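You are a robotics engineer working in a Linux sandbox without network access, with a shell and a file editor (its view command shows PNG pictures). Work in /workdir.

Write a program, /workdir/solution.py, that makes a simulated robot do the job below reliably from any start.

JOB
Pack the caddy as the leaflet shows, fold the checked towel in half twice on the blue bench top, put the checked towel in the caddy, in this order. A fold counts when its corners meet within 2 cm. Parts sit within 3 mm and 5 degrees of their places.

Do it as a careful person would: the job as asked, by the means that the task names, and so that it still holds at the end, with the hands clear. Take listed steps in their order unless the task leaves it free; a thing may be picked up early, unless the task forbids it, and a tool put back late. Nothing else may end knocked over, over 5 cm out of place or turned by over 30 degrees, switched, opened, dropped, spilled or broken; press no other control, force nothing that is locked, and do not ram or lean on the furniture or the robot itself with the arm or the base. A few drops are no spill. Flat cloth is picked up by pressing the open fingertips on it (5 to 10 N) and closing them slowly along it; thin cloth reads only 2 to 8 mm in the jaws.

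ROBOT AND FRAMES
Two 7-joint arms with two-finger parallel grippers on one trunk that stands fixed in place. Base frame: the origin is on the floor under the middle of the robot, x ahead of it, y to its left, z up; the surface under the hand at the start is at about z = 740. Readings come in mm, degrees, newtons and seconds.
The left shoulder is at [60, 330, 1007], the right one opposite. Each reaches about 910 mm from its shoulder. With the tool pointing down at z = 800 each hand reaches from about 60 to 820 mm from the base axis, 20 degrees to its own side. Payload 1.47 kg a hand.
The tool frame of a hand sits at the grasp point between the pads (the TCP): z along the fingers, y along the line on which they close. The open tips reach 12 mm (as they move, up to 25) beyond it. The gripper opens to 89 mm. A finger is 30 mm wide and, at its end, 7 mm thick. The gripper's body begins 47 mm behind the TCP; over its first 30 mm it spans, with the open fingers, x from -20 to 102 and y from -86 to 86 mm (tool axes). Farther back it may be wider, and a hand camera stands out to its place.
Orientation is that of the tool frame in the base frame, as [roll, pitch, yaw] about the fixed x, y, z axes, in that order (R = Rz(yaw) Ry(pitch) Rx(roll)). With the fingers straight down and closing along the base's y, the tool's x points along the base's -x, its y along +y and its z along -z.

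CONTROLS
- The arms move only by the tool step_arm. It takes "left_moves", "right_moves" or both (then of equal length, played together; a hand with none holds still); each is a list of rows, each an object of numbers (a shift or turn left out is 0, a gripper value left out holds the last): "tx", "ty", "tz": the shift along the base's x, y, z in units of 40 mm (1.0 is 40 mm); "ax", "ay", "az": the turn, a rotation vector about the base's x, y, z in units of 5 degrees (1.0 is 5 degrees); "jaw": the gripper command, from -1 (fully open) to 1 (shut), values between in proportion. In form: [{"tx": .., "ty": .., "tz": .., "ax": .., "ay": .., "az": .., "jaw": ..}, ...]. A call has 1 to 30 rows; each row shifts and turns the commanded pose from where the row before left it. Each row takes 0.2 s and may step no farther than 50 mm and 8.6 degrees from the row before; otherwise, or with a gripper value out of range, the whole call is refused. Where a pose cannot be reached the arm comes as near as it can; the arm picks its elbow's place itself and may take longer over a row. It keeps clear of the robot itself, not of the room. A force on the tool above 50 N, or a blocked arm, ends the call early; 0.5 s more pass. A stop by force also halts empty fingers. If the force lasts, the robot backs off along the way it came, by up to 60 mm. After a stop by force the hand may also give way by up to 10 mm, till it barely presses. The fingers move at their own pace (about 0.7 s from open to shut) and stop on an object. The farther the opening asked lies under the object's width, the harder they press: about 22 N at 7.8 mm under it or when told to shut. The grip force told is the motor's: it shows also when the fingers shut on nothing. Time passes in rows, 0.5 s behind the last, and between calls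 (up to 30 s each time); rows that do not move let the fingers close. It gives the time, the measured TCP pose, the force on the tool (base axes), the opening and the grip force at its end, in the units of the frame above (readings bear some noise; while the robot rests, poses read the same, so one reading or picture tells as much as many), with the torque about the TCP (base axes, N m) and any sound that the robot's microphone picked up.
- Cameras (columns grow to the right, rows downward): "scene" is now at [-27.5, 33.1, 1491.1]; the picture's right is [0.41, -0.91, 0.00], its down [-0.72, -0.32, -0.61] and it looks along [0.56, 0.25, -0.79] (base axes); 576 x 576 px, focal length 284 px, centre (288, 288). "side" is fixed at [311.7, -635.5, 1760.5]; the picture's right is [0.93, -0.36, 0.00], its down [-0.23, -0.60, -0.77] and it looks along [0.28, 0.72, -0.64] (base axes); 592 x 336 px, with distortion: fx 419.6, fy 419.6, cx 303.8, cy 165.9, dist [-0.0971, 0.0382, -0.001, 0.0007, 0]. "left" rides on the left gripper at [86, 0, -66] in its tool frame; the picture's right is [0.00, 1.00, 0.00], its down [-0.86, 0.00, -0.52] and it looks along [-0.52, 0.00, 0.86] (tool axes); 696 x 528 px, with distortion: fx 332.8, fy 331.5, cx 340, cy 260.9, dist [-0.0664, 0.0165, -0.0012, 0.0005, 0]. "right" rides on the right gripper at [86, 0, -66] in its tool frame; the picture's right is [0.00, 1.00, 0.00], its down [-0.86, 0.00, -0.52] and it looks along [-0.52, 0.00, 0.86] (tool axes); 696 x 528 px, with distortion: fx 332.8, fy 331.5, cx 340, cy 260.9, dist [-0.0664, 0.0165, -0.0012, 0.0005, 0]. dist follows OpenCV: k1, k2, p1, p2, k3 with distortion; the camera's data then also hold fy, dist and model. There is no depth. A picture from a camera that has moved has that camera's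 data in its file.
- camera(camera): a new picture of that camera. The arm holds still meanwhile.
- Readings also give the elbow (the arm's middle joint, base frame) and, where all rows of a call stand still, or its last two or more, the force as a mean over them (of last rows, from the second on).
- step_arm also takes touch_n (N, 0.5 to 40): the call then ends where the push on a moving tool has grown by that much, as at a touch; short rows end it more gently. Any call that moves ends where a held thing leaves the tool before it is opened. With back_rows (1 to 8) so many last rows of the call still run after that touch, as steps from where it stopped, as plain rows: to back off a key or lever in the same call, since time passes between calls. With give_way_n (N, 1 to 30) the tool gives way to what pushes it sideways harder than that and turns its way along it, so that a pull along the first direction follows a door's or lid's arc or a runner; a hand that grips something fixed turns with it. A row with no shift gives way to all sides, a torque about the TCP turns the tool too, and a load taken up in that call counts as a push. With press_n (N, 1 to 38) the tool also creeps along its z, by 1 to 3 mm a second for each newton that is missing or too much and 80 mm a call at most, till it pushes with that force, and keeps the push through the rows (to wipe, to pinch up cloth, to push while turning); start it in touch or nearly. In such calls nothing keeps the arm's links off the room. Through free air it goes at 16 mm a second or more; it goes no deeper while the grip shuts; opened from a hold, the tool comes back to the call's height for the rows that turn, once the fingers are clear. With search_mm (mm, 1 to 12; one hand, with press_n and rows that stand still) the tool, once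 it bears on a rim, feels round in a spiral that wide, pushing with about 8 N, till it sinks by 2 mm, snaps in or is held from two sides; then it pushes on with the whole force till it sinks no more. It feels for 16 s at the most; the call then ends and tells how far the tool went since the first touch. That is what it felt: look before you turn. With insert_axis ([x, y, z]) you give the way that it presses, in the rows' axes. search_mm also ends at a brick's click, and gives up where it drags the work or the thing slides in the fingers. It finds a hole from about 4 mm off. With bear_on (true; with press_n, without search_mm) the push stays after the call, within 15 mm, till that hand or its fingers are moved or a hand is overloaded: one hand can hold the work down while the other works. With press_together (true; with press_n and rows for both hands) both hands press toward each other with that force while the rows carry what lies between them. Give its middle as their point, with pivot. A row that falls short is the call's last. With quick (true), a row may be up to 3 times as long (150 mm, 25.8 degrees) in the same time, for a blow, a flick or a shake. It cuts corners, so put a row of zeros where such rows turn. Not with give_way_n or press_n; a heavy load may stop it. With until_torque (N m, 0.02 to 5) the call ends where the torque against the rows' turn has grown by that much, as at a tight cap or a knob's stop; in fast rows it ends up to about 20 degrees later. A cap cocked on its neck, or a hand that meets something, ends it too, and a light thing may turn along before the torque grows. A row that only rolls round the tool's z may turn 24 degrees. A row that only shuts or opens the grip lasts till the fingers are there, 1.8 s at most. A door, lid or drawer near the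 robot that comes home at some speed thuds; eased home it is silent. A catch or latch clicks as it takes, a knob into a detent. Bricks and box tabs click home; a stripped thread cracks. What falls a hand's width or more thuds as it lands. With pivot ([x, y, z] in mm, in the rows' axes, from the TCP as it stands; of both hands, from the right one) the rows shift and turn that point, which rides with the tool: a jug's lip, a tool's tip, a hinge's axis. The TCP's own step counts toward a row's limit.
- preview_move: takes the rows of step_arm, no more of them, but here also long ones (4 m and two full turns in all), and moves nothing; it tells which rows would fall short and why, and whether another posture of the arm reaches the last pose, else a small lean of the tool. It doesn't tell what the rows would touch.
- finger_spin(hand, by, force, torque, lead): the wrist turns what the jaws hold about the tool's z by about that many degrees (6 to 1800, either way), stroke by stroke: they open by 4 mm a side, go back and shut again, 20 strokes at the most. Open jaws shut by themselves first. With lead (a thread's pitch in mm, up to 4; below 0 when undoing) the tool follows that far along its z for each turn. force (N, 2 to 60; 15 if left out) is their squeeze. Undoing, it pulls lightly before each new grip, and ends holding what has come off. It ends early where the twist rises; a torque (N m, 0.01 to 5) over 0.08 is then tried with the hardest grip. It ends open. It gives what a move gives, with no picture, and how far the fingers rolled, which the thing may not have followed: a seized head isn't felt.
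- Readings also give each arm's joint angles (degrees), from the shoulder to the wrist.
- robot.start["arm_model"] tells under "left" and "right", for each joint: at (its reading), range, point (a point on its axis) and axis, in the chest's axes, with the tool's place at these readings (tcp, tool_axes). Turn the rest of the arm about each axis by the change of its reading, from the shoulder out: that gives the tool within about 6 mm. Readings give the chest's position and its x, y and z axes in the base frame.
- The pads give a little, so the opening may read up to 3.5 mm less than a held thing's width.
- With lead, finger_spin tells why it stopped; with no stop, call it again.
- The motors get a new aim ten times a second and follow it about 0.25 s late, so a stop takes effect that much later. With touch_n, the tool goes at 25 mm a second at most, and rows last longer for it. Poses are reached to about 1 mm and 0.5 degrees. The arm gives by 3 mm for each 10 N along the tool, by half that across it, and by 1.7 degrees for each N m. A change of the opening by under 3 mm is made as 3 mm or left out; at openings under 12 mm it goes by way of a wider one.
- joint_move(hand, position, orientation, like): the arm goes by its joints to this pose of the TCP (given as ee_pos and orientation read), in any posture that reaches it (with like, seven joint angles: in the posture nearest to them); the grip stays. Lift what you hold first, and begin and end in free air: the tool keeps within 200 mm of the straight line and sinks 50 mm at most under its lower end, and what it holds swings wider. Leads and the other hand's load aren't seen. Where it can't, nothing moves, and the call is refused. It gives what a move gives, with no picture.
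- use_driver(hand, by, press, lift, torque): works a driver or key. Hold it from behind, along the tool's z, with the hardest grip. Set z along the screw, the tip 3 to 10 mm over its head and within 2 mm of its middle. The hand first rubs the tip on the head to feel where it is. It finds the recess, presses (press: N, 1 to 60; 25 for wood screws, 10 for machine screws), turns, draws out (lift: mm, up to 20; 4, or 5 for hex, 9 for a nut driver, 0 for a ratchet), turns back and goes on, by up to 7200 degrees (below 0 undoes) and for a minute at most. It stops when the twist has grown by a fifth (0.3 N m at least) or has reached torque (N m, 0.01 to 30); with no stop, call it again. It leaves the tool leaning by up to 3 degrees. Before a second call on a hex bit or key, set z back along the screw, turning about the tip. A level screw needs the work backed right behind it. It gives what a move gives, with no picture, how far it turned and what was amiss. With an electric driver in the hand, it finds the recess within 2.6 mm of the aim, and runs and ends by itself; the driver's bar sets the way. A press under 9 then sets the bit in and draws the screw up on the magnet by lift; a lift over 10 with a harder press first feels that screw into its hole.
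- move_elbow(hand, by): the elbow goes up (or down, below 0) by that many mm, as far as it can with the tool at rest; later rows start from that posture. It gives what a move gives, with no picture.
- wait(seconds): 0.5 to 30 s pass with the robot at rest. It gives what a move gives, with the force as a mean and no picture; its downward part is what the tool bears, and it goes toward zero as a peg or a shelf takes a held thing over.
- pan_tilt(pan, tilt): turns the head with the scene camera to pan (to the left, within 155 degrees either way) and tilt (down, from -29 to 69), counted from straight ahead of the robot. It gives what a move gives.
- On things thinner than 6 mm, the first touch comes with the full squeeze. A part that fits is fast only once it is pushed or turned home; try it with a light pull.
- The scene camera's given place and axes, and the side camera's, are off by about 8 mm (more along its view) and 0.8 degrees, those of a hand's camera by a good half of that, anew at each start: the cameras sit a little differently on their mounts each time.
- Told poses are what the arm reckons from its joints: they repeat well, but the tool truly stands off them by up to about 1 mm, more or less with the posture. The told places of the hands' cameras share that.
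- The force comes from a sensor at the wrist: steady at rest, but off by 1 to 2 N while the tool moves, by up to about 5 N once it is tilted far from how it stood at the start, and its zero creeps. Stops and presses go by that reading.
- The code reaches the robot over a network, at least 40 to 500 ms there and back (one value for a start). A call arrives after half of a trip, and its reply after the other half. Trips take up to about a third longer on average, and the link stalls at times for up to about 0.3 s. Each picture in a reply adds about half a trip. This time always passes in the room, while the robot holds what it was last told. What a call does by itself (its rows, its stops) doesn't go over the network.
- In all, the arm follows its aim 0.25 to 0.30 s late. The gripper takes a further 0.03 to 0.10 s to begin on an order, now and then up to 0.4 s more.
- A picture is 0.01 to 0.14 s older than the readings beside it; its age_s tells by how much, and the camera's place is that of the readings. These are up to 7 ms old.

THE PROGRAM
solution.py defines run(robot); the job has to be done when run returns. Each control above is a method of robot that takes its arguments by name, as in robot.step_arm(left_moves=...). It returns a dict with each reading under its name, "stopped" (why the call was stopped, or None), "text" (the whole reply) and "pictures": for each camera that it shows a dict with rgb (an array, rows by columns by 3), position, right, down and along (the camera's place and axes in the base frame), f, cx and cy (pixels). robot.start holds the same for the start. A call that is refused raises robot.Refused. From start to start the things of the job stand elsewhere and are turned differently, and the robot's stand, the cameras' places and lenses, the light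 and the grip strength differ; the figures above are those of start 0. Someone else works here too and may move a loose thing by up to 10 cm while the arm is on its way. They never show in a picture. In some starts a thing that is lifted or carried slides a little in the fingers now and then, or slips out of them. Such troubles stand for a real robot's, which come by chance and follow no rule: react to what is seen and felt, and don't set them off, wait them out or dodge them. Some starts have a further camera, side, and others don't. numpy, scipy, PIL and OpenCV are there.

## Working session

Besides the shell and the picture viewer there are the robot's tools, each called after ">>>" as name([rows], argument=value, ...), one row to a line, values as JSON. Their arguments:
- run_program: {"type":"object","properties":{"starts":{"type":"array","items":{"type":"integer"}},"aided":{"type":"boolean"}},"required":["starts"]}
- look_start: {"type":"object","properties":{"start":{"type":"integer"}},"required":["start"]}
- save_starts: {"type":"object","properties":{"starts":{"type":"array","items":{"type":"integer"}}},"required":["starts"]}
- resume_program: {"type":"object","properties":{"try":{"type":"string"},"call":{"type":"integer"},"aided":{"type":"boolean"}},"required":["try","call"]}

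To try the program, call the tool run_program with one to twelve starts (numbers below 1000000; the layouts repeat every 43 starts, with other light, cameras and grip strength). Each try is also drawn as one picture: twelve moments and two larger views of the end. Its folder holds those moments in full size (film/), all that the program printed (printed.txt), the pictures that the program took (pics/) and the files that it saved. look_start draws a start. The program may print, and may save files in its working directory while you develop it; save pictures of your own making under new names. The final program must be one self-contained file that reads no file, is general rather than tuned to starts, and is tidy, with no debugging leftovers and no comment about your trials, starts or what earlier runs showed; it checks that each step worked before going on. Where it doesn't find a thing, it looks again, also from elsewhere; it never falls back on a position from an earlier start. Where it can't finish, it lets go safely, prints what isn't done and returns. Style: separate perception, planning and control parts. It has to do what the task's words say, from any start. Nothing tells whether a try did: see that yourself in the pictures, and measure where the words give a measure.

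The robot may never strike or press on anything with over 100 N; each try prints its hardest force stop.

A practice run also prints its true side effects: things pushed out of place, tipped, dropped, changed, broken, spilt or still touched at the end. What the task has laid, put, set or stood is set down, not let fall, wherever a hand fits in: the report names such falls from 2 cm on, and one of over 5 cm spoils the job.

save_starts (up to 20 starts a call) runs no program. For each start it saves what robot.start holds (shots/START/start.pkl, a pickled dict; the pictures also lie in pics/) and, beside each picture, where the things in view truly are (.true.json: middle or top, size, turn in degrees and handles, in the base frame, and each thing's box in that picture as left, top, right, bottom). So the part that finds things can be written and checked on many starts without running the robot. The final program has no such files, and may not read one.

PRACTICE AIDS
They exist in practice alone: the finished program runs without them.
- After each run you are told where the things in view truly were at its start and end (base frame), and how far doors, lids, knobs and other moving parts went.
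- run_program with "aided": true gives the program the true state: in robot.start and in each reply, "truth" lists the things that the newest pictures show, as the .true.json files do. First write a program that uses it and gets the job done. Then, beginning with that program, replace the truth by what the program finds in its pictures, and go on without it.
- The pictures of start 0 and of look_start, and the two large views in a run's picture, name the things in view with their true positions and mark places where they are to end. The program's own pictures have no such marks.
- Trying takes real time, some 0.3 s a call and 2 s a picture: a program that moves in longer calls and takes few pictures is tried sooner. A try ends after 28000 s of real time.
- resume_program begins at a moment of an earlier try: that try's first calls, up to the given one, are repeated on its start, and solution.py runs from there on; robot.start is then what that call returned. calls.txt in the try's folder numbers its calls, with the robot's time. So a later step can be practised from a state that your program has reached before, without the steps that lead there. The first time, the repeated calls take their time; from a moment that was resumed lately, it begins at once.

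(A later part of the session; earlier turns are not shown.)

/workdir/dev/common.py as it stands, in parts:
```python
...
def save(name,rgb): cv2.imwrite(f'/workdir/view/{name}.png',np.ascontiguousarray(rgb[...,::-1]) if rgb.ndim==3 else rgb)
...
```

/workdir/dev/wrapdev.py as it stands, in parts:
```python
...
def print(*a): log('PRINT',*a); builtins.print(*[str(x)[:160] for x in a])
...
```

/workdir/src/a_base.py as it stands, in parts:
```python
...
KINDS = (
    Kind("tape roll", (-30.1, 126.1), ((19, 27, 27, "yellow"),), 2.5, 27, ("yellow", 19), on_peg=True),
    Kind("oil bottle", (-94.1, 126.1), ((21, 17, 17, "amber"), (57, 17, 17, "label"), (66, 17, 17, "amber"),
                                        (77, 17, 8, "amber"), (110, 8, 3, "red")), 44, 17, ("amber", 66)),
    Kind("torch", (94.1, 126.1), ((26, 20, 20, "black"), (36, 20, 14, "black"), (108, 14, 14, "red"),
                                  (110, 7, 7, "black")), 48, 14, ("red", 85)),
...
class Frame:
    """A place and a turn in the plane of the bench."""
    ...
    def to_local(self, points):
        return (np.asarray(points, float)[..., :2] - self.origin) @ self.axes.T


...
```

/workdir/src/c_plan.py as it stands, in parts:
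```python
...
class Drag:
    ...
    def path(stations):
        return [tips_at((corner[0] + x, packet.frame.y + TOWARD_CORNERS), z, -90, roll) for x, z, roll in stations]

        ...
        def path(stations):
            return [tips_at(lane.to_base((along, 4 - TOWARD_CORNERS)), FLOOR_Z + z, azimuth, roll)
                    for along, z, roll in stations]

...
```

>>> run_program(starts=[3043,3041,3042,3038,3011,3020,3014,3015,3039,3044,3046,3052], aided=false)

```text
start 3043: the program ran to its end; ended at 486 s after 240 calls; force stops 0; side effects: none; picture: runs/066_start3043/film.png
truly, at the start (base frame, mm): wooden caddy middle [496.0, 670.0, 861.0], turned 76.0 degrees; oil bottle middle [435.0, 459.0, 890.0], turned -73.0 degrees; tape roll middle [653.0, 224.0, 844.0], turned -108.0 degrees; round capacitor middle [722.0, 48.0, 869.0], turned 127.0 degrees; pocket torch middle [586.0, 457.0, 890.0], turned -32.0 degrees; grease tin middle [654.0, 336.0, 858.0], turned 79.0 degrees; solder tube middle [657.0, 73.0, 872.0], turned -40.0 degrees; copper wire reel middle [807.0, 133.0, 860.0], turned -126.0 degrees; fuse tube middle [680.0, -75.0, 862.0], turned 43.0 degrees; checked towel middle [454.0, 149.0, 836.0], its own corners [[334.0, -44.0, 836.0], [611.0, -12.0, 836.0], [566.0, 340.0, 836.0], [298.0, 312.0, 836.0]], 100% lying open; blue bench top top [685.0, 395.0, 835.0], turned -90.0 degrees; caddy top [552.0, 656.0, 843.0], turned 76.0 degrees
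truly, at the end (base frame, mm): wooden caddy middle [496.0, 669.0, 861.0], turned 76.0 degrees; oil bottle middle [352.0, 609.0, 898.0], turned -49.0 degrees; tape roll middle [366.0, 670.0, 874.0], turned -51.0 degrees; round capacitor middle [382.0, 731.0, 877.0], turned 82.0 degrees; pocket torch middle [396.0, 790.0, 898.0], turned 2.0 degrees; grease tin middle [411.0, 593.0, 866.0], turned -135.0 degrees; solder tube middle [426.0, 655.0, 880.0], turned -2.0 degrees; copper wire reel middle [441.0, 716.0, 868.0], turned -27.0 degrees; fuse tube middle [456.0, 776.0, 870.0], turned -175.0 degrees; checked towel middle [549.0, 651.0, 846.0], its own corners [[471.0, 579.0, 848.0], [469.0, 578.0, 846.0], [472.0, 576.0, 846.0], [473.0, 577.0, 844.0]], 27% lying open; blue bench top top [685.0, 395.0, 835.0], turned -90.0 degrees; caddy top [552.0, 656.0, 843.0], turned 76.0 degrees
Packing the capacitor: stopped in row 22 (left hand): the held thing left the tool; the commanded pose is now the measured one.
The towel was not pinched evenly with both hands; trying again.
The job is done.

start 3041: the program ran to its end; ended at 442 s after 214 calls; force stops 0; side effects: none; picture: runs/066_start3041/film.png
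truly, at the start (base frame, mm): wooden caddy middle [477.0, 626.0, 861.0], turned -169.0 degrees; oil bottle middle [629.0, -99.0, 890.0], turned 72.0 degrees; tape roll middle [630.0, 109.0, 844.0], turned -89.0 degrees; round capacitor middle [792.0, 204.0, 869.0], turned -20.0 degrees; pocket torch middle [601.0, 386.0, 890.0], turned 90.0 degrees; grease tin middle [687.0, 359.0, 858.0], turned 103.0 degrees; solder tube middle [700.0, 156.0, 872.0], turned 108.0 degrees; copper wire reel middle [594.0, 283.0, 860.0], turned -52.0 degrees; fuse tube middle [756.0, 296.0, 862.0], turned 9.0 degrees; checked towel middle [403.0, 225.0, 836.0], its own corners [[254.0, 54.0, 836.0], [533.0, 41.0, 836.0], [544.0, 395.0, 836.0], [275.0, 410.0, 836.0]], 100% lying open; blue bench top top [635.0, 395.0, 835.0], turned -90.0 degrees; caddy top [466.0, 683.0, 843.0], turned -169.0 degrees
truly, at the end (base frame, mm): wooden caddy middle [477.0, 626.0, 861.0], turned -169.0 degrees; oil bottle middle [594.0, 520.0, 898.0], turned 122.0 degrees; tape roll middle [531.0, 508.0, 874.0], turned -40.0 degrees; round capacitor middle [471.0, 496.0, 877.0], turned 142.0 degrees; pocket torch middle [409.0, 485.0, 898.0], turned 108.0 degrees; grease tin middle [582.0, 579.0, 866.0], turned 50.0 degrees; solder tube middle [519.0, 567.0, 880.0], turned 140.0 degrees; copper wire reel middle [458.0, 555.0, 868.0], turned 12.0 degrees; fuse tube middle [398.0, 544.0, 870.0], turned -16.0 degrees; checked towel middle [460.0, 683.0, 846.0], its own corners [[363.0, 725.0, 848.0], [361.0, 728.0, 846.0], [361.0, 724.0, 846.0], [360.0, 723.0, 844.0]], 27% lying open; blue bench top top [635.0, 395.0, 835.0], turned -90.0 degrees; caddy top [466.0, 683.0, 843.0], turned -169.0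 degrees; open fan base middle [590.0, -490.0, 775.0], turned -90.0 degrees
Packing the grease tin: stopped in row 8 (left hand): the held thing left the tool; the commanded pose is now the measured one.
The job is done.

start 3042: the program ran to its end; ended at 456 s after 193 calls; force stops 0; side effects: none; picture: runs/066_start3042/film.png
truly, at the start (base frame, mm): wooden caddy middle [380.0, 702.0, 861.0], turned -22.0 degrees; oil bottle middle [625.0, 80.0, 890.0], turned 173.0 degrees; tape roll middle [709.0, 300.0, 844.0], turned 7.0 degrees; round capacitor middle [646.0, 16.0, 869.0], turned 117.0 degrees; pocket torch middle [640.0, 397.0, 890.0], turned 171.0 degrees; grease tin middle [535.0, 436.0, 858.0], turned 67.0 degrees; solder tube middle [670.0, -44.0, 872.0], turned -71.0 degrees; copper wire reel middle [724.0, 393.0, 860.0], turned 61.0 degrees; fuse tube middle [614.0, -51.0, 862.0], turned 70.0 degrees; checked towel middle [342.0, 250.0, 836.0], its own corners [[211.0, 65.0, 836.0], [489.0, 80.0, 836.0], [465.0, 434.0, 836.0], [196.0, 421.0, 836.0]], 100% lying open; blue bench top top [585.0, 445.0, 835.0], turned -90.0 degrees; caddy top [359.0, 648.0, 843.0], turned -22.0 degrees; open fan base middle [540.0, -440.0, 775.0], turned -90.0 degrees; run capacitor middle [480.0, -228.0, 749.0], turned -82.0 degrees; cross screw middle [485.0, -633.0, 760.0], turned 90.0 degrees
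truly, at the end (base frame, mm): wooden caddy middle [380.0, 702.0, 861.0], turned -22.0 degrees; oil bottle middle [340.0, 854.0, 898.0], turned -150.0 degrees; tape roll middle [399.0, 831.0, 874.0], turned 35.0 degrees; round capacitor middle [456.0, 808.0, 877.0], turned -94.0 degrees; pocket torch middle [514.0, 786.0, 898.0], turned -150.0 degrees; grease tin middle [318.0, 797.0, 866.0], turned 96.0 degrees; solder tube middle [377.0, 773.0, 880.0], turned 4.0 degrees; copper wire reel middle [433.0, 751.0, 868.0], turned 44.0 degrees; fuse tube middle [492.0, 729.0, 870.0], turned 137.0 degrees; checked towel middle [365.0, 645.0, 846.0], its own corners [[425.0, 558.0, 849.0], [425.0, 556.0, 847.0], [424.0, 555.0, 845.0], [425.0, 558.0, 844.0]], 27% lying open; blue bench top top [585.0, 445.0, 835.0], turned -90.0 degrees; caddy top [359.0, 648.0, 843.0], turned -22.0 degrees; open fan base middle [540.0, -440.0, 775.0], turned -90.0 degrees
The job is done.

start 3038: the program ran to its end; ended at 458 s after 197 calls; force stops 0; side effects: none; picture: runs/066_start3038/film.png
truly, at the start (base frame, mm): wooden caddy middle [450.0, 768.0, 861.0], turned 16.0 degrees; oil bottle middle [562.0, 64.0, 890.0], turned 10.0 degrees; tape roll middle [728.0, 357.0, 844.0], turned -135.0 degrees; round capacitor middle [834.0, 381.0, 869.0], turned -100.0 degrees; pocket torch middle [588.0, 545.0, 890.0], turned -90.0 degrees; grease tin middle [637.0, 466.0, 858.0], turned -18.0 degrees; solder tube middle [507.0, -10.0, 872.0], turned 52.0 degrees; copper wire reel middle [605.0, 352.0, 860.0], turned -172.0 degrees; fuse tube middle [667.0, 134.0, 862.0], turned 172.0 degrees; checked towel middle [384.0, 288.0, 836.0], its own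 corners [[251.0, 104.0, 836.0], [530.0, 117.0, 836.0], [509.0, 471.0, 836.0], [239.0, 460.0, 836.0]], 99% lying open; blue bench top top [635.0, 495.0, 835.0], turned -90.0 degrees; caddy top [466.0, 712.0, 843.0], turned 16.0 degrees; run capacitor middle [530.0, -178.0, 749.0], turned -82.0 degrees
truly, at the end (base frame, mm): wooden caddy middle [450.0, 765.0, 861.0], turned 16.0 degrees; oil bottle middle [326.0, 861.0, 898.0], turned 94.0 degrees; tape roll middle [387.0, 879.0, 874.0], turned -47.0 degrees; round capacitor middle [447.0, 894.0, 877.0], turned -68.0 degrees; pocket torch middle [506.0, 912.0, 898.0], turned -59.0 degrees; grease tin middle [342.0, 801.0, 866.0], turned 48.0 degrees; solder tube middle [403.0, 819.0, 880.0], turned -175.0 degrees; copper wire reel middle [464.0, 836.0, 868.0], turned -153.0 degrees; fuse tube middle [523.0, 852.0, 870.0], turned -121.0 degrees; checked towel middle [459.0, 712.0, 846.0], its own corners [[359.0, 743.0, 849.0], [357.0, 744.0, 847.0], [357.0, 743.0, 846.0], [357.0, 744.0, 844.0]], 27% lying open; blue bench top top [635.0, 495.0, 835.0], turned -90.0 degrees; caddy top [465.0, 709.0, 843.0], turned 16.0 degrees
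The job is done.

start 3011: the program ran to its end; ended at 411 s after 193 calls; force stops 0; side effects: none; picture: runs/066_start3011/film.png
truly, at the start (base frame, mm): wooden caddy middle [390.0, 712.0, 861.0], turned -152.0 degrees; oil bottle middle [543.0, 118.0, 890.0], turned -77.0 degrees; tape roll middle [537.0, 276.0, 844.0], turned -172.0 degrees; round capacitor middle [585.0, -8.0, 869.0], turned -73.0 degrees; pocket torch middle [593.0, 380.0, 890.0], turned -73.0 degrees; grease tin middle [695.0, 145.0, 858.0], turned 106.0 degrees; solder tube middle [679.0, 36.0, 872.0], turned -18.0 degrees; copper wire reel middle [729.0, 476.0, 860.0], turned 170.0 degrees; fuse tube middle [601.0, 140.0, 862.0], turned 6.0 degrees; checked towel middle [349.0, 271.0, 836.0], its own corners [[222.0, 83.0, 836.0], [500.0, 105.0, 836.0], [468.0, 458.0, 836.0], [199.0, 439.0, 836.0]], 99% lying open; blue bench top top [585.0, 445.0, 835.0], turned -90.0 degrees; caddy top [363.0, 763.0, 843.0], turned -152.0 degrees; open fan base middle [540.0, -440.0, 775.0], turned -90.0 degrees
truly, at the end (base frame, mm): wooden caddy middle [390.0, 712.0, 861.0], turned -152.0 degrees; oil bottle middle [531.0, 645.0, 898.0], turned -20.0 degrees; tape roll middle [474.0, 615.0, 874.0], turned -131.0 degrees; round capacitor middle [420.0, 586.0, 877.0], turned -46.0 degrees; pocket torch middle [364.0, 558.0, 898.0], turned -42.0 degrees; grease tin middle [503.0, 699.0, 866.0], turned 33.0 degrees; solder tube middle [446.0, 667.0, 880.0], turned 39.0 degrees; copper wire reel middle [391.0, 640.0, 868.0], turned 60.0 degrees; fuse tube middle [337.0, 611.0, 870.0], turned 119.0 degrees; checked towel middle [357.0, 761.0, 846.0], its own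 corners [[252.0, 771.0, 849.0], [250.0, 773.0, 847.0], [251.0, 772.0, 845.0], [249.0, 769.0, 844.0]], 27% lying open; blue bench top top [585.0, 445.0, 835.0], turned -90.0 degrees; caddy top [363.0, 763.0, 843.0], turned -152.0 degrees; open fan base middle [540.0, -440.0, 775.0], turned -90.0 degrees
The job is done.

start 3020: the program ran to its end; ended at 516 s after 239 calls; force stops 0; side effects: none; picture: runs/066_start3020/film.png
truly, at the start (base frame, mm): wooden caddy middle [483.0, 602.0, 861.0], turned 179.0 degrees; oil bottle middle [437.0, -22.0, 890.0], turned -116.0 degrees; tape roll middle [706.0, 426.0, 844.0], turned 104.0 degrees; round capacitor middle [549.0, -27.0, 869.0], turned -139.0 degrees; pocket torch middle [637.0, 183.0, 890.0], turned 150.0 degrees; grease tin middle [644.0, 265.0, 858.0], turned -47.0 degrees; solder tube middle [777.0, 78.0, 872.0], turned -89.0 degrees; copper wire reel middle [748.0, 154.0, 860.0], turned 137.0 degrees; fuse tube middle [515.0, -101.0, 862.0], turned 37.0 degrees; checked towel middle [402.0, 189.0, 836.0], its own corners [[266.0, 7.0, 836.0], [545.0, 16.0, 836.0], [529.0, 370.0, 836.0], [260.0, 364.0, 836.0]], 98% lying open; blue bench top top [635.0, 395.0, 835.0], turned -90.0 degrees; caddy top [485.0, 660.0, 843.0], turned 179.0 degrees; run capacitor middle [530.0, -278.0, 749.0], turned -82.0 degrees
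truly, at the end (base frame, mm): wooden caddy middle [483.0, 602.0, 861.0], turned 179.0 degrees; oil bottle middle [575.0, 475.0, 898.0], turned -62.0 degrees; tape roll middle [511.0, 476.0, 874.0], turned 114.0 degrees; round capacitor middle [448.0, 477.0, 877.0], turned -70.0 degrees; pocket torch middle [387.0, 478.0, 898.0], turned -170.0 degrees; grease tin middle [576.0, 536.0, 866.0], turned -159.0 degrees; solder tube middle [512.0, 537.0, 880.0], turned -51.0 degrees; copper wire reel middle [450.0, 539.0, 868.0], turned 71.0 degrees; fuse tube middle [389.0, 540.0, 870.0], turned 131.0 degrees; checked towel middle [479.0, 664.0, 846.0], its own corners [[393.0, 724.0, 849.0], [391.0, 726.0, 847.0], [391.0, 725.0, 846.0], [391.0, 725.0, 844.0]], 26% lying open; blue bench top top [635.0, 395.0, 835.0], turned -90.0 degrees; caddy top [485.0, 660.0, 843.0], turned 179.0 degrees; open fan base middle [590.0, -490.0, 775.0], turned -90.0 degrees
Packing the solder tube: stopped in row 7 (left hand): the held thing left the tool; the commanded pose is now the measured one.
The job is done.

start 3014: the program ran to its end; ended at 423 s after 197 calls; force stops 0; side effects: none; picture: runs/066_start3014/film.png
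truly, at the start (base frame, mm): wooden caddy middle [476.0, 703.0, 861.0], turned -179.0 degrees; oil bottle middle [714.0, 80.0, 890.0], turned -10.0 degrees; tape roll middle [780.0, 359.0, 844.0], turned 69.0 degrees; round capacitor middle [736.0, 211.0, 869.0], turned 43.0 degrees; pocket torch middle [591.0, 427.0, 890.0], turned -106.0 degrees; grease tin middle [688.0, 464.0, 858.0], turned 16.0 degrees; solder tube middle [649.0, 10.0, 872.0], turned 116.0 degrees; copper wire reel middle [641.0, 207.0, 860.0], turned -60.0 degrees; fuse tube middle [448.0, 93.0, 862.0], turned 25.0 degrees; checked towel middle [404.0, 313.0, 836.0], its own corners [[307.0, 108.0, 836.0], [579.0, 171.0, 836.0], [494.0, 515.0, 836.0], [231.0, 457.0, 836.0]], 100% lying open; blue bench top top [635.0, 495.0, 835.0], turned -90.0 degrees; caddy top [474.0, 761.0, 843.0], turned -179.0 degrees; run capacitor middle [530.0, -178.0, 749.0], turned -82.0 degrees; speed switch middle [610.0, -183.0, 750.0], turned -96.0 degrees
truly, at the end (base frame, mm): wooden caddy middle [476.0, 703.0, 861.0], turned -179.0 degrees; oil bottle middle [573.0, 580.0, 898.0], turned 37.0 degrees; tape roll middle [509.0, 579.0, 874.0], turned 95.0 degrees; round capacitor middle [446.0, 576.0, 877.0], turned -164.0 degrees; pocket torch middle [385.0, 575.0, 898.0], turned -79.0 degrees; grease tin middle [572.0, 641.0, 866.0], turned 128.0 degrees; solder tube middle [507.0, 638.0, 880.0], turned 149.0 degrees; copper wire reel middle [446.0, 637.0, 868.0], turned 1.0 degrees; fuse tube middle [383.0, 636.0, 870.0], turned 110.0 degrees; checked towel middle [482.0, 760.0, 846.0], its own corners [[568.0, 696.0, 848.0], [570.0, 695.0, 846.0], [572.0, 700.0, 845.0], [572.0, 704.0, 844.0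]], 26% lying open; blue bench top top [635.0, 495.0, 835.0], turned -90.0 degrees; caddy top [474.0, 761.0, 843.0], turned -179.0 degrees; caddy leaflet middle [761.0, 739.0, 968.0], turned -100.0 degrees
The job is done.

start 3015: the program ran to its end; ended at 452 s after 196 calls; force stops 0; side effects: none; picture: runs/066_start3015/film.png
truly, at the start (base frame, mm): wooden caddy middle [405.0, 749.0, 861.0], turned 14.0 degrees; oil bottle middle [744.0, 275.0, 890.0], turned -87.0 degrees; tape roll middle [623.0, 186.0, 844.0], turned 106.0 degrees; round capacitor middle [525.0, 15.0, 869.0], turned -35.0 degrees; pocket torch middle [653.0, 513.0, 890.0], turned 49.0 degrees; grease tin middle [688.0, 359.0, 858.0], turned -22.0 degrees; solder tube middle [569.0, 289.0, 872.0], turned -117.0 degrees; copper wire reel middle [435.0, 45.0, 860.0], turned 14.0 degrees; fuse tube middle [605.0, 67.0, 862.0], turned -65.0 degrees; checked towel middle [329.0, 306.0, 836.0], its own corners [[190.0, 127.0, 836.0], [469.0, 130.0, 836.0], [460.0, 484.0, 836.0], [191.0, 484.0, 836.0]], 99% lying open; blue bench top top [585.0, 495.0, 835.0], turned -90.0 degrees; caddy top [419.0, 693.0, 843.0], turned 14.0 degrees; open fan base middle [540.0, -390.0, 775.0], turned -90.0 degrees
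truly, at the end (base frame, mm): wooden caddy middle [403.0, 745.0, 861.0], turned 13.0 degrees; oil bottle middle [284.0, 847.0, 898.0], turned -17.0 degrees; tape roll middle [346.0, 861.0, 874.0], turned -179.0 degrees; round capacitor middle [407.0, 875.0, 877.0], turned 156.0 degrees; pocket torch middle [466.0, 889.0, 898.0], turned 46.0 degrees; grease tin middle [297.0, 788.0, 866.0], turned 57.0 degrees; solder tube middle [360.0, 801.0, 880.0], turned -26.0 degrees; copper wire reel middle [420.0, 815.0, 868.0], turned 75.0 degrees; fuse tube middle [480.0, 830.0, 870.0], turned 22.0 degrees; checked towel middle [411.0, 690.0, 846.0], its own corners [[313.0, 729.0, 849.0], [311.0, 731.0, 847.0], [311.0, 730.0, 846.0], [311.0, 728.0, 844.0]], 27% lying open; blue bench top top [585.0, 495.0, 835.0], turned -90.0 degrees; caddy top [416.0, 688.0, 843.0], turned 13.0 degrees; open fan base middle [540.0, -390.0, 775.0], turned -90.0 degrees; caddy leaflet middle [706.0, 775.0, 968.0], turned -90.0 degrees
The job is done.

start 3039: the program ran to its end; ended at 488 s after 194 calls; force stops 0; side effects: none; picture: runs/066_start3039/film.png
truly, at the start (base frame, mm): wooden caddy middle [431.0, 685.0, 861.0], turned 80.0 degrees; oil bottle middle [716.0, -4.0, 890.0], turned -60.0 degrees; tape roll middle [720.0, 98.0, 844.0], turned 49.0 degrees; round capacitor middle [620.0, -58.0, 869.0], turned 0.0 degrees; pocket torch middle [439.0, 406.0, 890.0], turned -131.0 degrees; grease tin middle [612.0, 353.0, 858.0], turned 165.0 degrees; solder tube middle [500.0, -102.0, 872.0], turned 149.0 degrees; copper wire reel middle [618.0, 214.0, 860.0], turned -56.0 degrees; fuse tube middle [623.0, 142.0, 862.0], turned -23.0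 degrees; checked towel middle [391.0, 200.0, 836.0], its own corners [[254.0, 19.0, 836.0], [533.0, 26.0, 836.0], [520.0, 380.0, 836.0], [251.0, 376.0, 836.0]], 100% lying open; blue bench top top [635.0, 395.0, 835.0], turned -90.0 degrees; caddy top [489.0, 676.0, 843.0], turned 80.0 degrees
truly, at the end (base frame, mm): wooden caddy middle [432.0, 684.0, 861.0], turned 80.0 degrees; oil bottle middle [292.0, 613.0, 898.0], turned 17.0 degrees; tape roll middle [303.0, 676.0, 874.0], turned 123.0 degrees; round capacitor middle [313.0, 736.0, 877.0], turned 92.0 degrees; pocket torch middle [323.0, 798.0, 898.0], turned -82.0 degrees; grease tin middle [352.0, 603.0, 866.0], turned -53.0 degrees; solder tube middle [362.0, 665.0, 880.0], turned -145.0 degrees; copper wire reel middle [373.0, 726.0, 868.0], turned 49.0 degrees; fuse tube middle [384.0, 788.0, 870.0], turned 40.0 degrees; checked towel middle [483.0, 670.0, 846.0], its own corners [[411.0, 593.0, 849.0], [409.0, 594.0, 847.0], [411.0, 590.0, 846.0], [413.0, 590.0, 844.0]], 27% lying open; blue bench top top [635.0, 395.0, 835.0], turned -90.0 degrees; caddy top [489.0, 675.0, 843.0], turned 80.0 degrees; open fan base middle [590.0, -490.0, 775.0], turned -90.0 degrees
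The job is done.

start 3044: the program ran to its end; ended at 401 s after 188 calls; force stops 0; side effects: none; picture: runs/066_start3044/film.png
truly, at the start (base frame, mm): wooden caddy middle [418.0, 619.0, 861.0], turned -90.0 degrees; oil bottle middle [525.0, 263.0, 890.0], turned 71.0 degrees; tape roll middle [610.0, 162.0, 844.0], turned -21.0 degrees; round capacitor middle [516.0, -23.0, 869.0], turned -96.0 degrees; pocket torch middle [614.0, 444.0, 890.0], turned -95.0 degrees; grease tin middle [679.0, 351.0, 858.0], turned 165.0 degrees; solder tube middle [504.0, -97.0, 872.0], turned -143.0 degrees; copper wire reel middle [572.0, 69.0, 860.0], turned -115.0 degrees; fuse tube middle [700.0, 12.0, 862.0], turned -172.0 degrees; checked towel middle [352.0, 174.0, 836.0], its own corners [[203.0, 2.0, 836.0], [482.0, -10.0, 836.0], [493.0, 345.0, 836.0], [224.0, 359.0, 836.0]], 100% lying open; blue bench top top [585.0, 395.0, 835.0], turned -90.0 degrees; caddy top [360.0, 620.0, 843.0], turned -90.0 degrees; caddy leaflet middle [704.0, 710.0, 968.0], turned -88.0 degrees
truly, at the end (base frame, mm): wooden caddy middle [418.0, 619.0, 861.0], turned -90.0 degrees; oil bottle middle [546.0, 713.0, 898.0], turned 147.0 degrees; tape roll middle [545.0, 649.0, 874.0], turned 30.0 degrees; round capacitor middle [545.0, 586.0, 877.0], turned 80.0 degrees; pocket torch middle [544.0, 524.0, 898.0], turned 55.0 degrees; grease tin middle [484.0, 712.0, 866.0], turned 135.0 degrees; solder tube middle [483.0, 649.0, 880.0], turned -103.0 degrees; copper wire reel middle [484.0, 586.0, 868.0], turned 53.0 degrees; fuse tube middle [483.0, 524.0, 870.0], turned -121.0 degrees; checked towel middle [360.0, 615.0, 846.0], its own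 corners [[301.0, 527.0, 848.0], [298.0, 526.0, 846.0], [301.0, 526.0, 845.0], [303.0, 525.0, 844.0]], 27% lying open; blue bench top top [585.0, 395.0, 835.0], turned -90.0 degrees; caddy top [360.0, 620.0, 843.0], turned -90.0 degrees; open fan base middle [540.0, -490.0, 775.0], turned -90.0 degrees
The job is done.

start 3046: the program ran to its end; ended at 461 s after 224 calls; force stops 0; side effects: none; picture: runs/066_start3046/film.png
truly, at the start (base frame, mm): wooden caddy middle [393.0, 704.0, 861.0], turned -104.0 degrees; oil bottle middle [538.0, 157.0, 890.0], turned -12.0 degrees; tape roll middle [454.0, 473.0, 844.0], turned 75.0 degrees; round capacitor middle [711.0, 276.0, 869.0], turned -34.0 degrees; pocket torch middle [539.0, 346.0, 890.0], turned 174.0 degrees; grease tin middle [746.0, 160.0, 858.0], turned -175.0 degrees; solder tube middle [474.0, -69.0, 872.0], turned -174.0 degrees; copper wire reel middle [563.0, 97.0, 860.0], turned -85.0 degrees; fuse tube middle [639.0, 46.0, 862.0], turned 167.0 degrees; checked towel middle [369.0, 166.0, 836.0], its own corners [[232.0, -16.0, 836.0], [512.0, -8.0, 836.0], [497.0, 346.0, 836.0], [228.0, 341.0, 836.0]], 100% lying open; blue bench top top [585.0, 395.0, 835.0], turned -90.0 degrees; caddy top [337.0, 718.0, 843.0], turned -104.0 degrees; open fan base middle [540.0, -490.0, 775.0], turned -90.0 degrees; speed switch middle [560.0, -283.0, 750.0], turned -96.0 degrees; hanger plate middle [722.0, -490.0, 746.0], turned -88.0 degrees; terminal block middle [640.0, -275.0, 749.0], turned -78.0 degrees
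truly, at the end (base frame, mm): wooden caddy middle [393.0, 704.0, 861.0], turned -104.0 degrees; oil bottle middle [539.0, 764.0, 898.0], turned 60.0 degrees; tape roll middle [522.0, 702.0, 874.0], turned 94.0 degrees; round capacitor middle [507.0, 642.0, 877.0], turned 107.0 degrees; pocket torch middle [492.0, 582.0, 898.0], turned -158.0 degrees; grease tin middle [480.0, 780.0, 866.0], turned 156.0 degrees; solder tube middle [464.0, 717.0, 880.0], turned -146.0 degrees; copper wire reel middle [449.0, 656.0, 868.0], turned 104.0 degrees; fuse tube middle [434.0, 597.0, 870.0], turned -142.0 degrees; checked towel middle [330.0, 716.0, 846.0], its own corners [[253.0, 642.0, 851.0], [252.0, 642.0, 847.0], [256.0, 638.0, 846.0], [258.0, 638.0, 844.0]], 27% lying open; blue bench top top [585.0, 395.0, 835.0], turned -90.0 degrees; caddy top [337.0, 718.0, 843.0], turned -104.0 degrees; open fan base middle [540.0, -490.0, 775.0], turned -90.0 degrees
Packing the tape roll: stopped in row 3 (left hand): the held thing left the tool; the commanded pose is now the measured one.
Packing the wire reel: stopped in row 20 (left hand): the held thing left the tool; the commanded pose is now the measured one.
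The job is done.

start 3052: the program ran to its end; ended at 468 s after 213 calls; force stops 0; side effects: none; picture: runs/066_start3052/film.png
truly, at the start (base frame, mm): wooden caddy middle [390.0, 688.0, 861.0], turned -82.0 degrees; oil bottle middle [661.0, 236.0, 890.0], turned -2.0 degrees; tape roll middle [581.0, 274.0, 844.0], turned -102.0 degrees; round capacitor middle [625.0, 164.0, 869.0], turned -83.0 degrees; pocket torch middle [501.0, 481.0, 890.0], turned -29.0 degrees; grease tin middle [546.0, 377.0, 858.0], turned -89.0 degrees; solder tube middle [734.0, 42.0, 872.0], turned 166.0 degrees; copper wire reel middle [559.0, -3.0, 860.0], turned -112.0 degrees; fuse tube middle [700.0, 368.0, 862.0], turned -44.0 degrees; checked towel middle [326.0, 203.0, 836.0], its own corners [[184.0, 25.0, 836.0], [464.0, 25.0, 836.0], [459.0, 380.0, 836.0], [190.0, 382.0, 836.0]], 98% lying open; blue bench top top [585.0, 445.0, 835.0], turned -90.0 degrees; caddy top [333.0, 679.0, 843.0], turned -82.0 degrees; open fan base middle [540.0, -440.0, 775.0], turned -90.0 degrees; run capacitor middle [481.0, -228.0, 749.0], turned -82.0 degrees; caddy leaflet middle [773.0, 634.0, 968.0], turned -74.0 degrees; cross screw middle [485.0, -633.0, 760.0], turned 90.0 degrees
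truly, at the end (base frame, mm): wooden caddy middle [391.0, 685.0, 861.0], turned -82.0 degrees; oil bottle middle [502.0, 796.0, 898.0], turned 74.0 degrees; tape roll middle [512.0, 733.0, 874.0], turned -163.0 degrees; round capacitor middle [520.0, 672.0, 877.0], turned 8.0 degrees; pocket torch middle [529.0, 610.0, 898.0], turned -13.0 degrees; grease tin middle [443.0, 788.0, 866.0], turned -114.0 degrees; solder tube middle [450.0, 724.0, 880.0], turned -136.0 degrees; copper wire reel middle [459.0, 662.0, 868.0], turned 60.0 degrees; fuse tube middle [468.0, 601.0, 870.0], turned 6.0 degrees; checked towel middle [332.0, 671.0, 846.0], its own corners [[281.0, 576.0, 849.0], [280.0, 576.0, 847.0], [283.0, 576.0, 845.0], [284.0, 575.0, 844.0]], 27% lying open; blue bench top top [585.0, 445.0, 835.0], turned -90.0 degrees; caddy top [333.0, 677.0, 843.0], turned -82.0 degrees; open fan base middle [540.0, -440.0, 775.0], turned -90.0 degrees
Packing the capacitor: stopped in row 11 (left hand): the held thing left the tool; the commanded pose is now the measured one.
The job is done.
```

```bash
cd /workdir; cat > dev/meas.py <<'EOF'
import numpy as np,sys,glob
from PIL import Image,ImageDraw
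sys.path.insert(0,'/workdir'); import solution as S
K=[S.KINDS[i] for i in (1,0,3,2,5,4,7,6)]; ims=[]
for l in sys.stdin.read().strip().split('\n'):
    v=np.array(l.split(),float); F=S.Frame(*v[1:4]); P=v[4:20].reshape(8,2); C=v[20:32].reshape(4,3); s=int(v[0])
    e=np.linalg.norm(F.to_local(P)-[k.seat for k in K],axis=1)
    print(s,'seat miss %.1f'%e.max(),'corners %.1f'%np.linalg.norm(C[:,None]-C,axis=-1).max(),'in tray',bool(np.all(np.abs(F.to_local(C)-S.TRAY_MIDDLE)<S.TRAY_HALF)))
    im=Image.open(sorted(glob.glob(f'/workdir/runs/{sys.argv[1]}_start{s}/pics/*left*.png'))[-1]).convert('RGB').crop((90,0,610,400)).resize((312,240))
    ImageDraw.Draw(im).text((5,5),str(s),fill=(255,255,0)); ims.append(im)
W=Image.new('RGB',(312*4,240*3))
for i,im in enumerate(ims): W.paste(im,(312*(i%4),240*(i//4)))
W.save(f'/workdir/view/end{sys.argv[1]}.png')
EOF
python dev/meas.py 066 <<'EOF'
3043 496 669 76 352 609 366 670 382 731 396 790 411 593 426 655 441 716 456 776 471 579 848 469 578 846 472 576 846 473 577 844
3041 477 626 -169 594 520 531 508 471 496 409 485 582 579 519 567 458 555 398 544 363 725 848 361 728 846 361 724 846 360 723 844
3042 380 702 -22 340 854 399 831 456 808 514 786 318 797 377 773 433 751 492 729 425 558 849 425 556 847 424 555 845 425 558 844
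3038 450 765 16 326 861 387 879 447 894 506 912 342 801 403 819 464 836 523 852 359 743 849 357 744 847 357 743 846 357 744 844
3011 390 712 -152 531 645 474 615 420 586 364 558 503 699 446 667 391 640 337 611 252 771 849 250 773 847 251 772 845 249 769 844
3020 483 602 179 575 475 511 476 448 477 387 478 576 536 512 537 450 539 389 540 393 724 849 391 726 847 391 725 846 391 725 844
3014 476 703 -179 573 580 509 579 446 576 385 575 572 641 507 638 446 637 383 636 568 696 848 570 695 846 572 700 845 572 704 844
3015 403 745 13 284 847 346 861 407 875 466 889 297 788 360 801 420 815 480 830 313 729 849 311 731 847 311 730 846 311 728 844
3039 432 684 80 292 613 303 676 313 736 323 798 352 603 362 665 373 726 384 788 411 593 849 409 594 847 411 590 846 413 590 844
3044 418 619 -90 546 713 545 649 545 586 544 524 484 712 483 649 484 586 483 524 301 527 848 298 526 846 301 526 845 303 525 844
3046 393 704 -104 539 764 522 702 507 642 492 582 480 780 464 717 449 656 434 597 253 642 851 252 642 847 256 638 846 258 638 844
3052 391 685 -82 502 796 512 733 520 672 529 610 443 788 450 724 459 662 468 601 281 576 849 280 576 847 283 576 845 284 575 844
EOF
```

```text
3043 seat miss 1.4 corners 4.9 in tray True
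3041 seat miss 1.4 corners 5.5 in tray True
3042 seat miss 2.4 corners 5.1 in tray True
3038 seat miss 1.6 corners 5.5 in tray True
3011 seat miss 2.6 corners 6.2 in tray True
3020 seat miss 1.9 corners 5.5 in tray True
3014 seat miss 1.7 corners 9.8 in tray True
3015 seat miss 1.2 corners 5.5 in tray True
3039 seat miss 1.5 corners 6.4 in tray True
3044 seat miss 1.9 corners 5.5 in tray True
3046 seat miss 1.3 corners 9.5 in tray True
3052 seat miss 1.3 corners 5.9 in tray True
```

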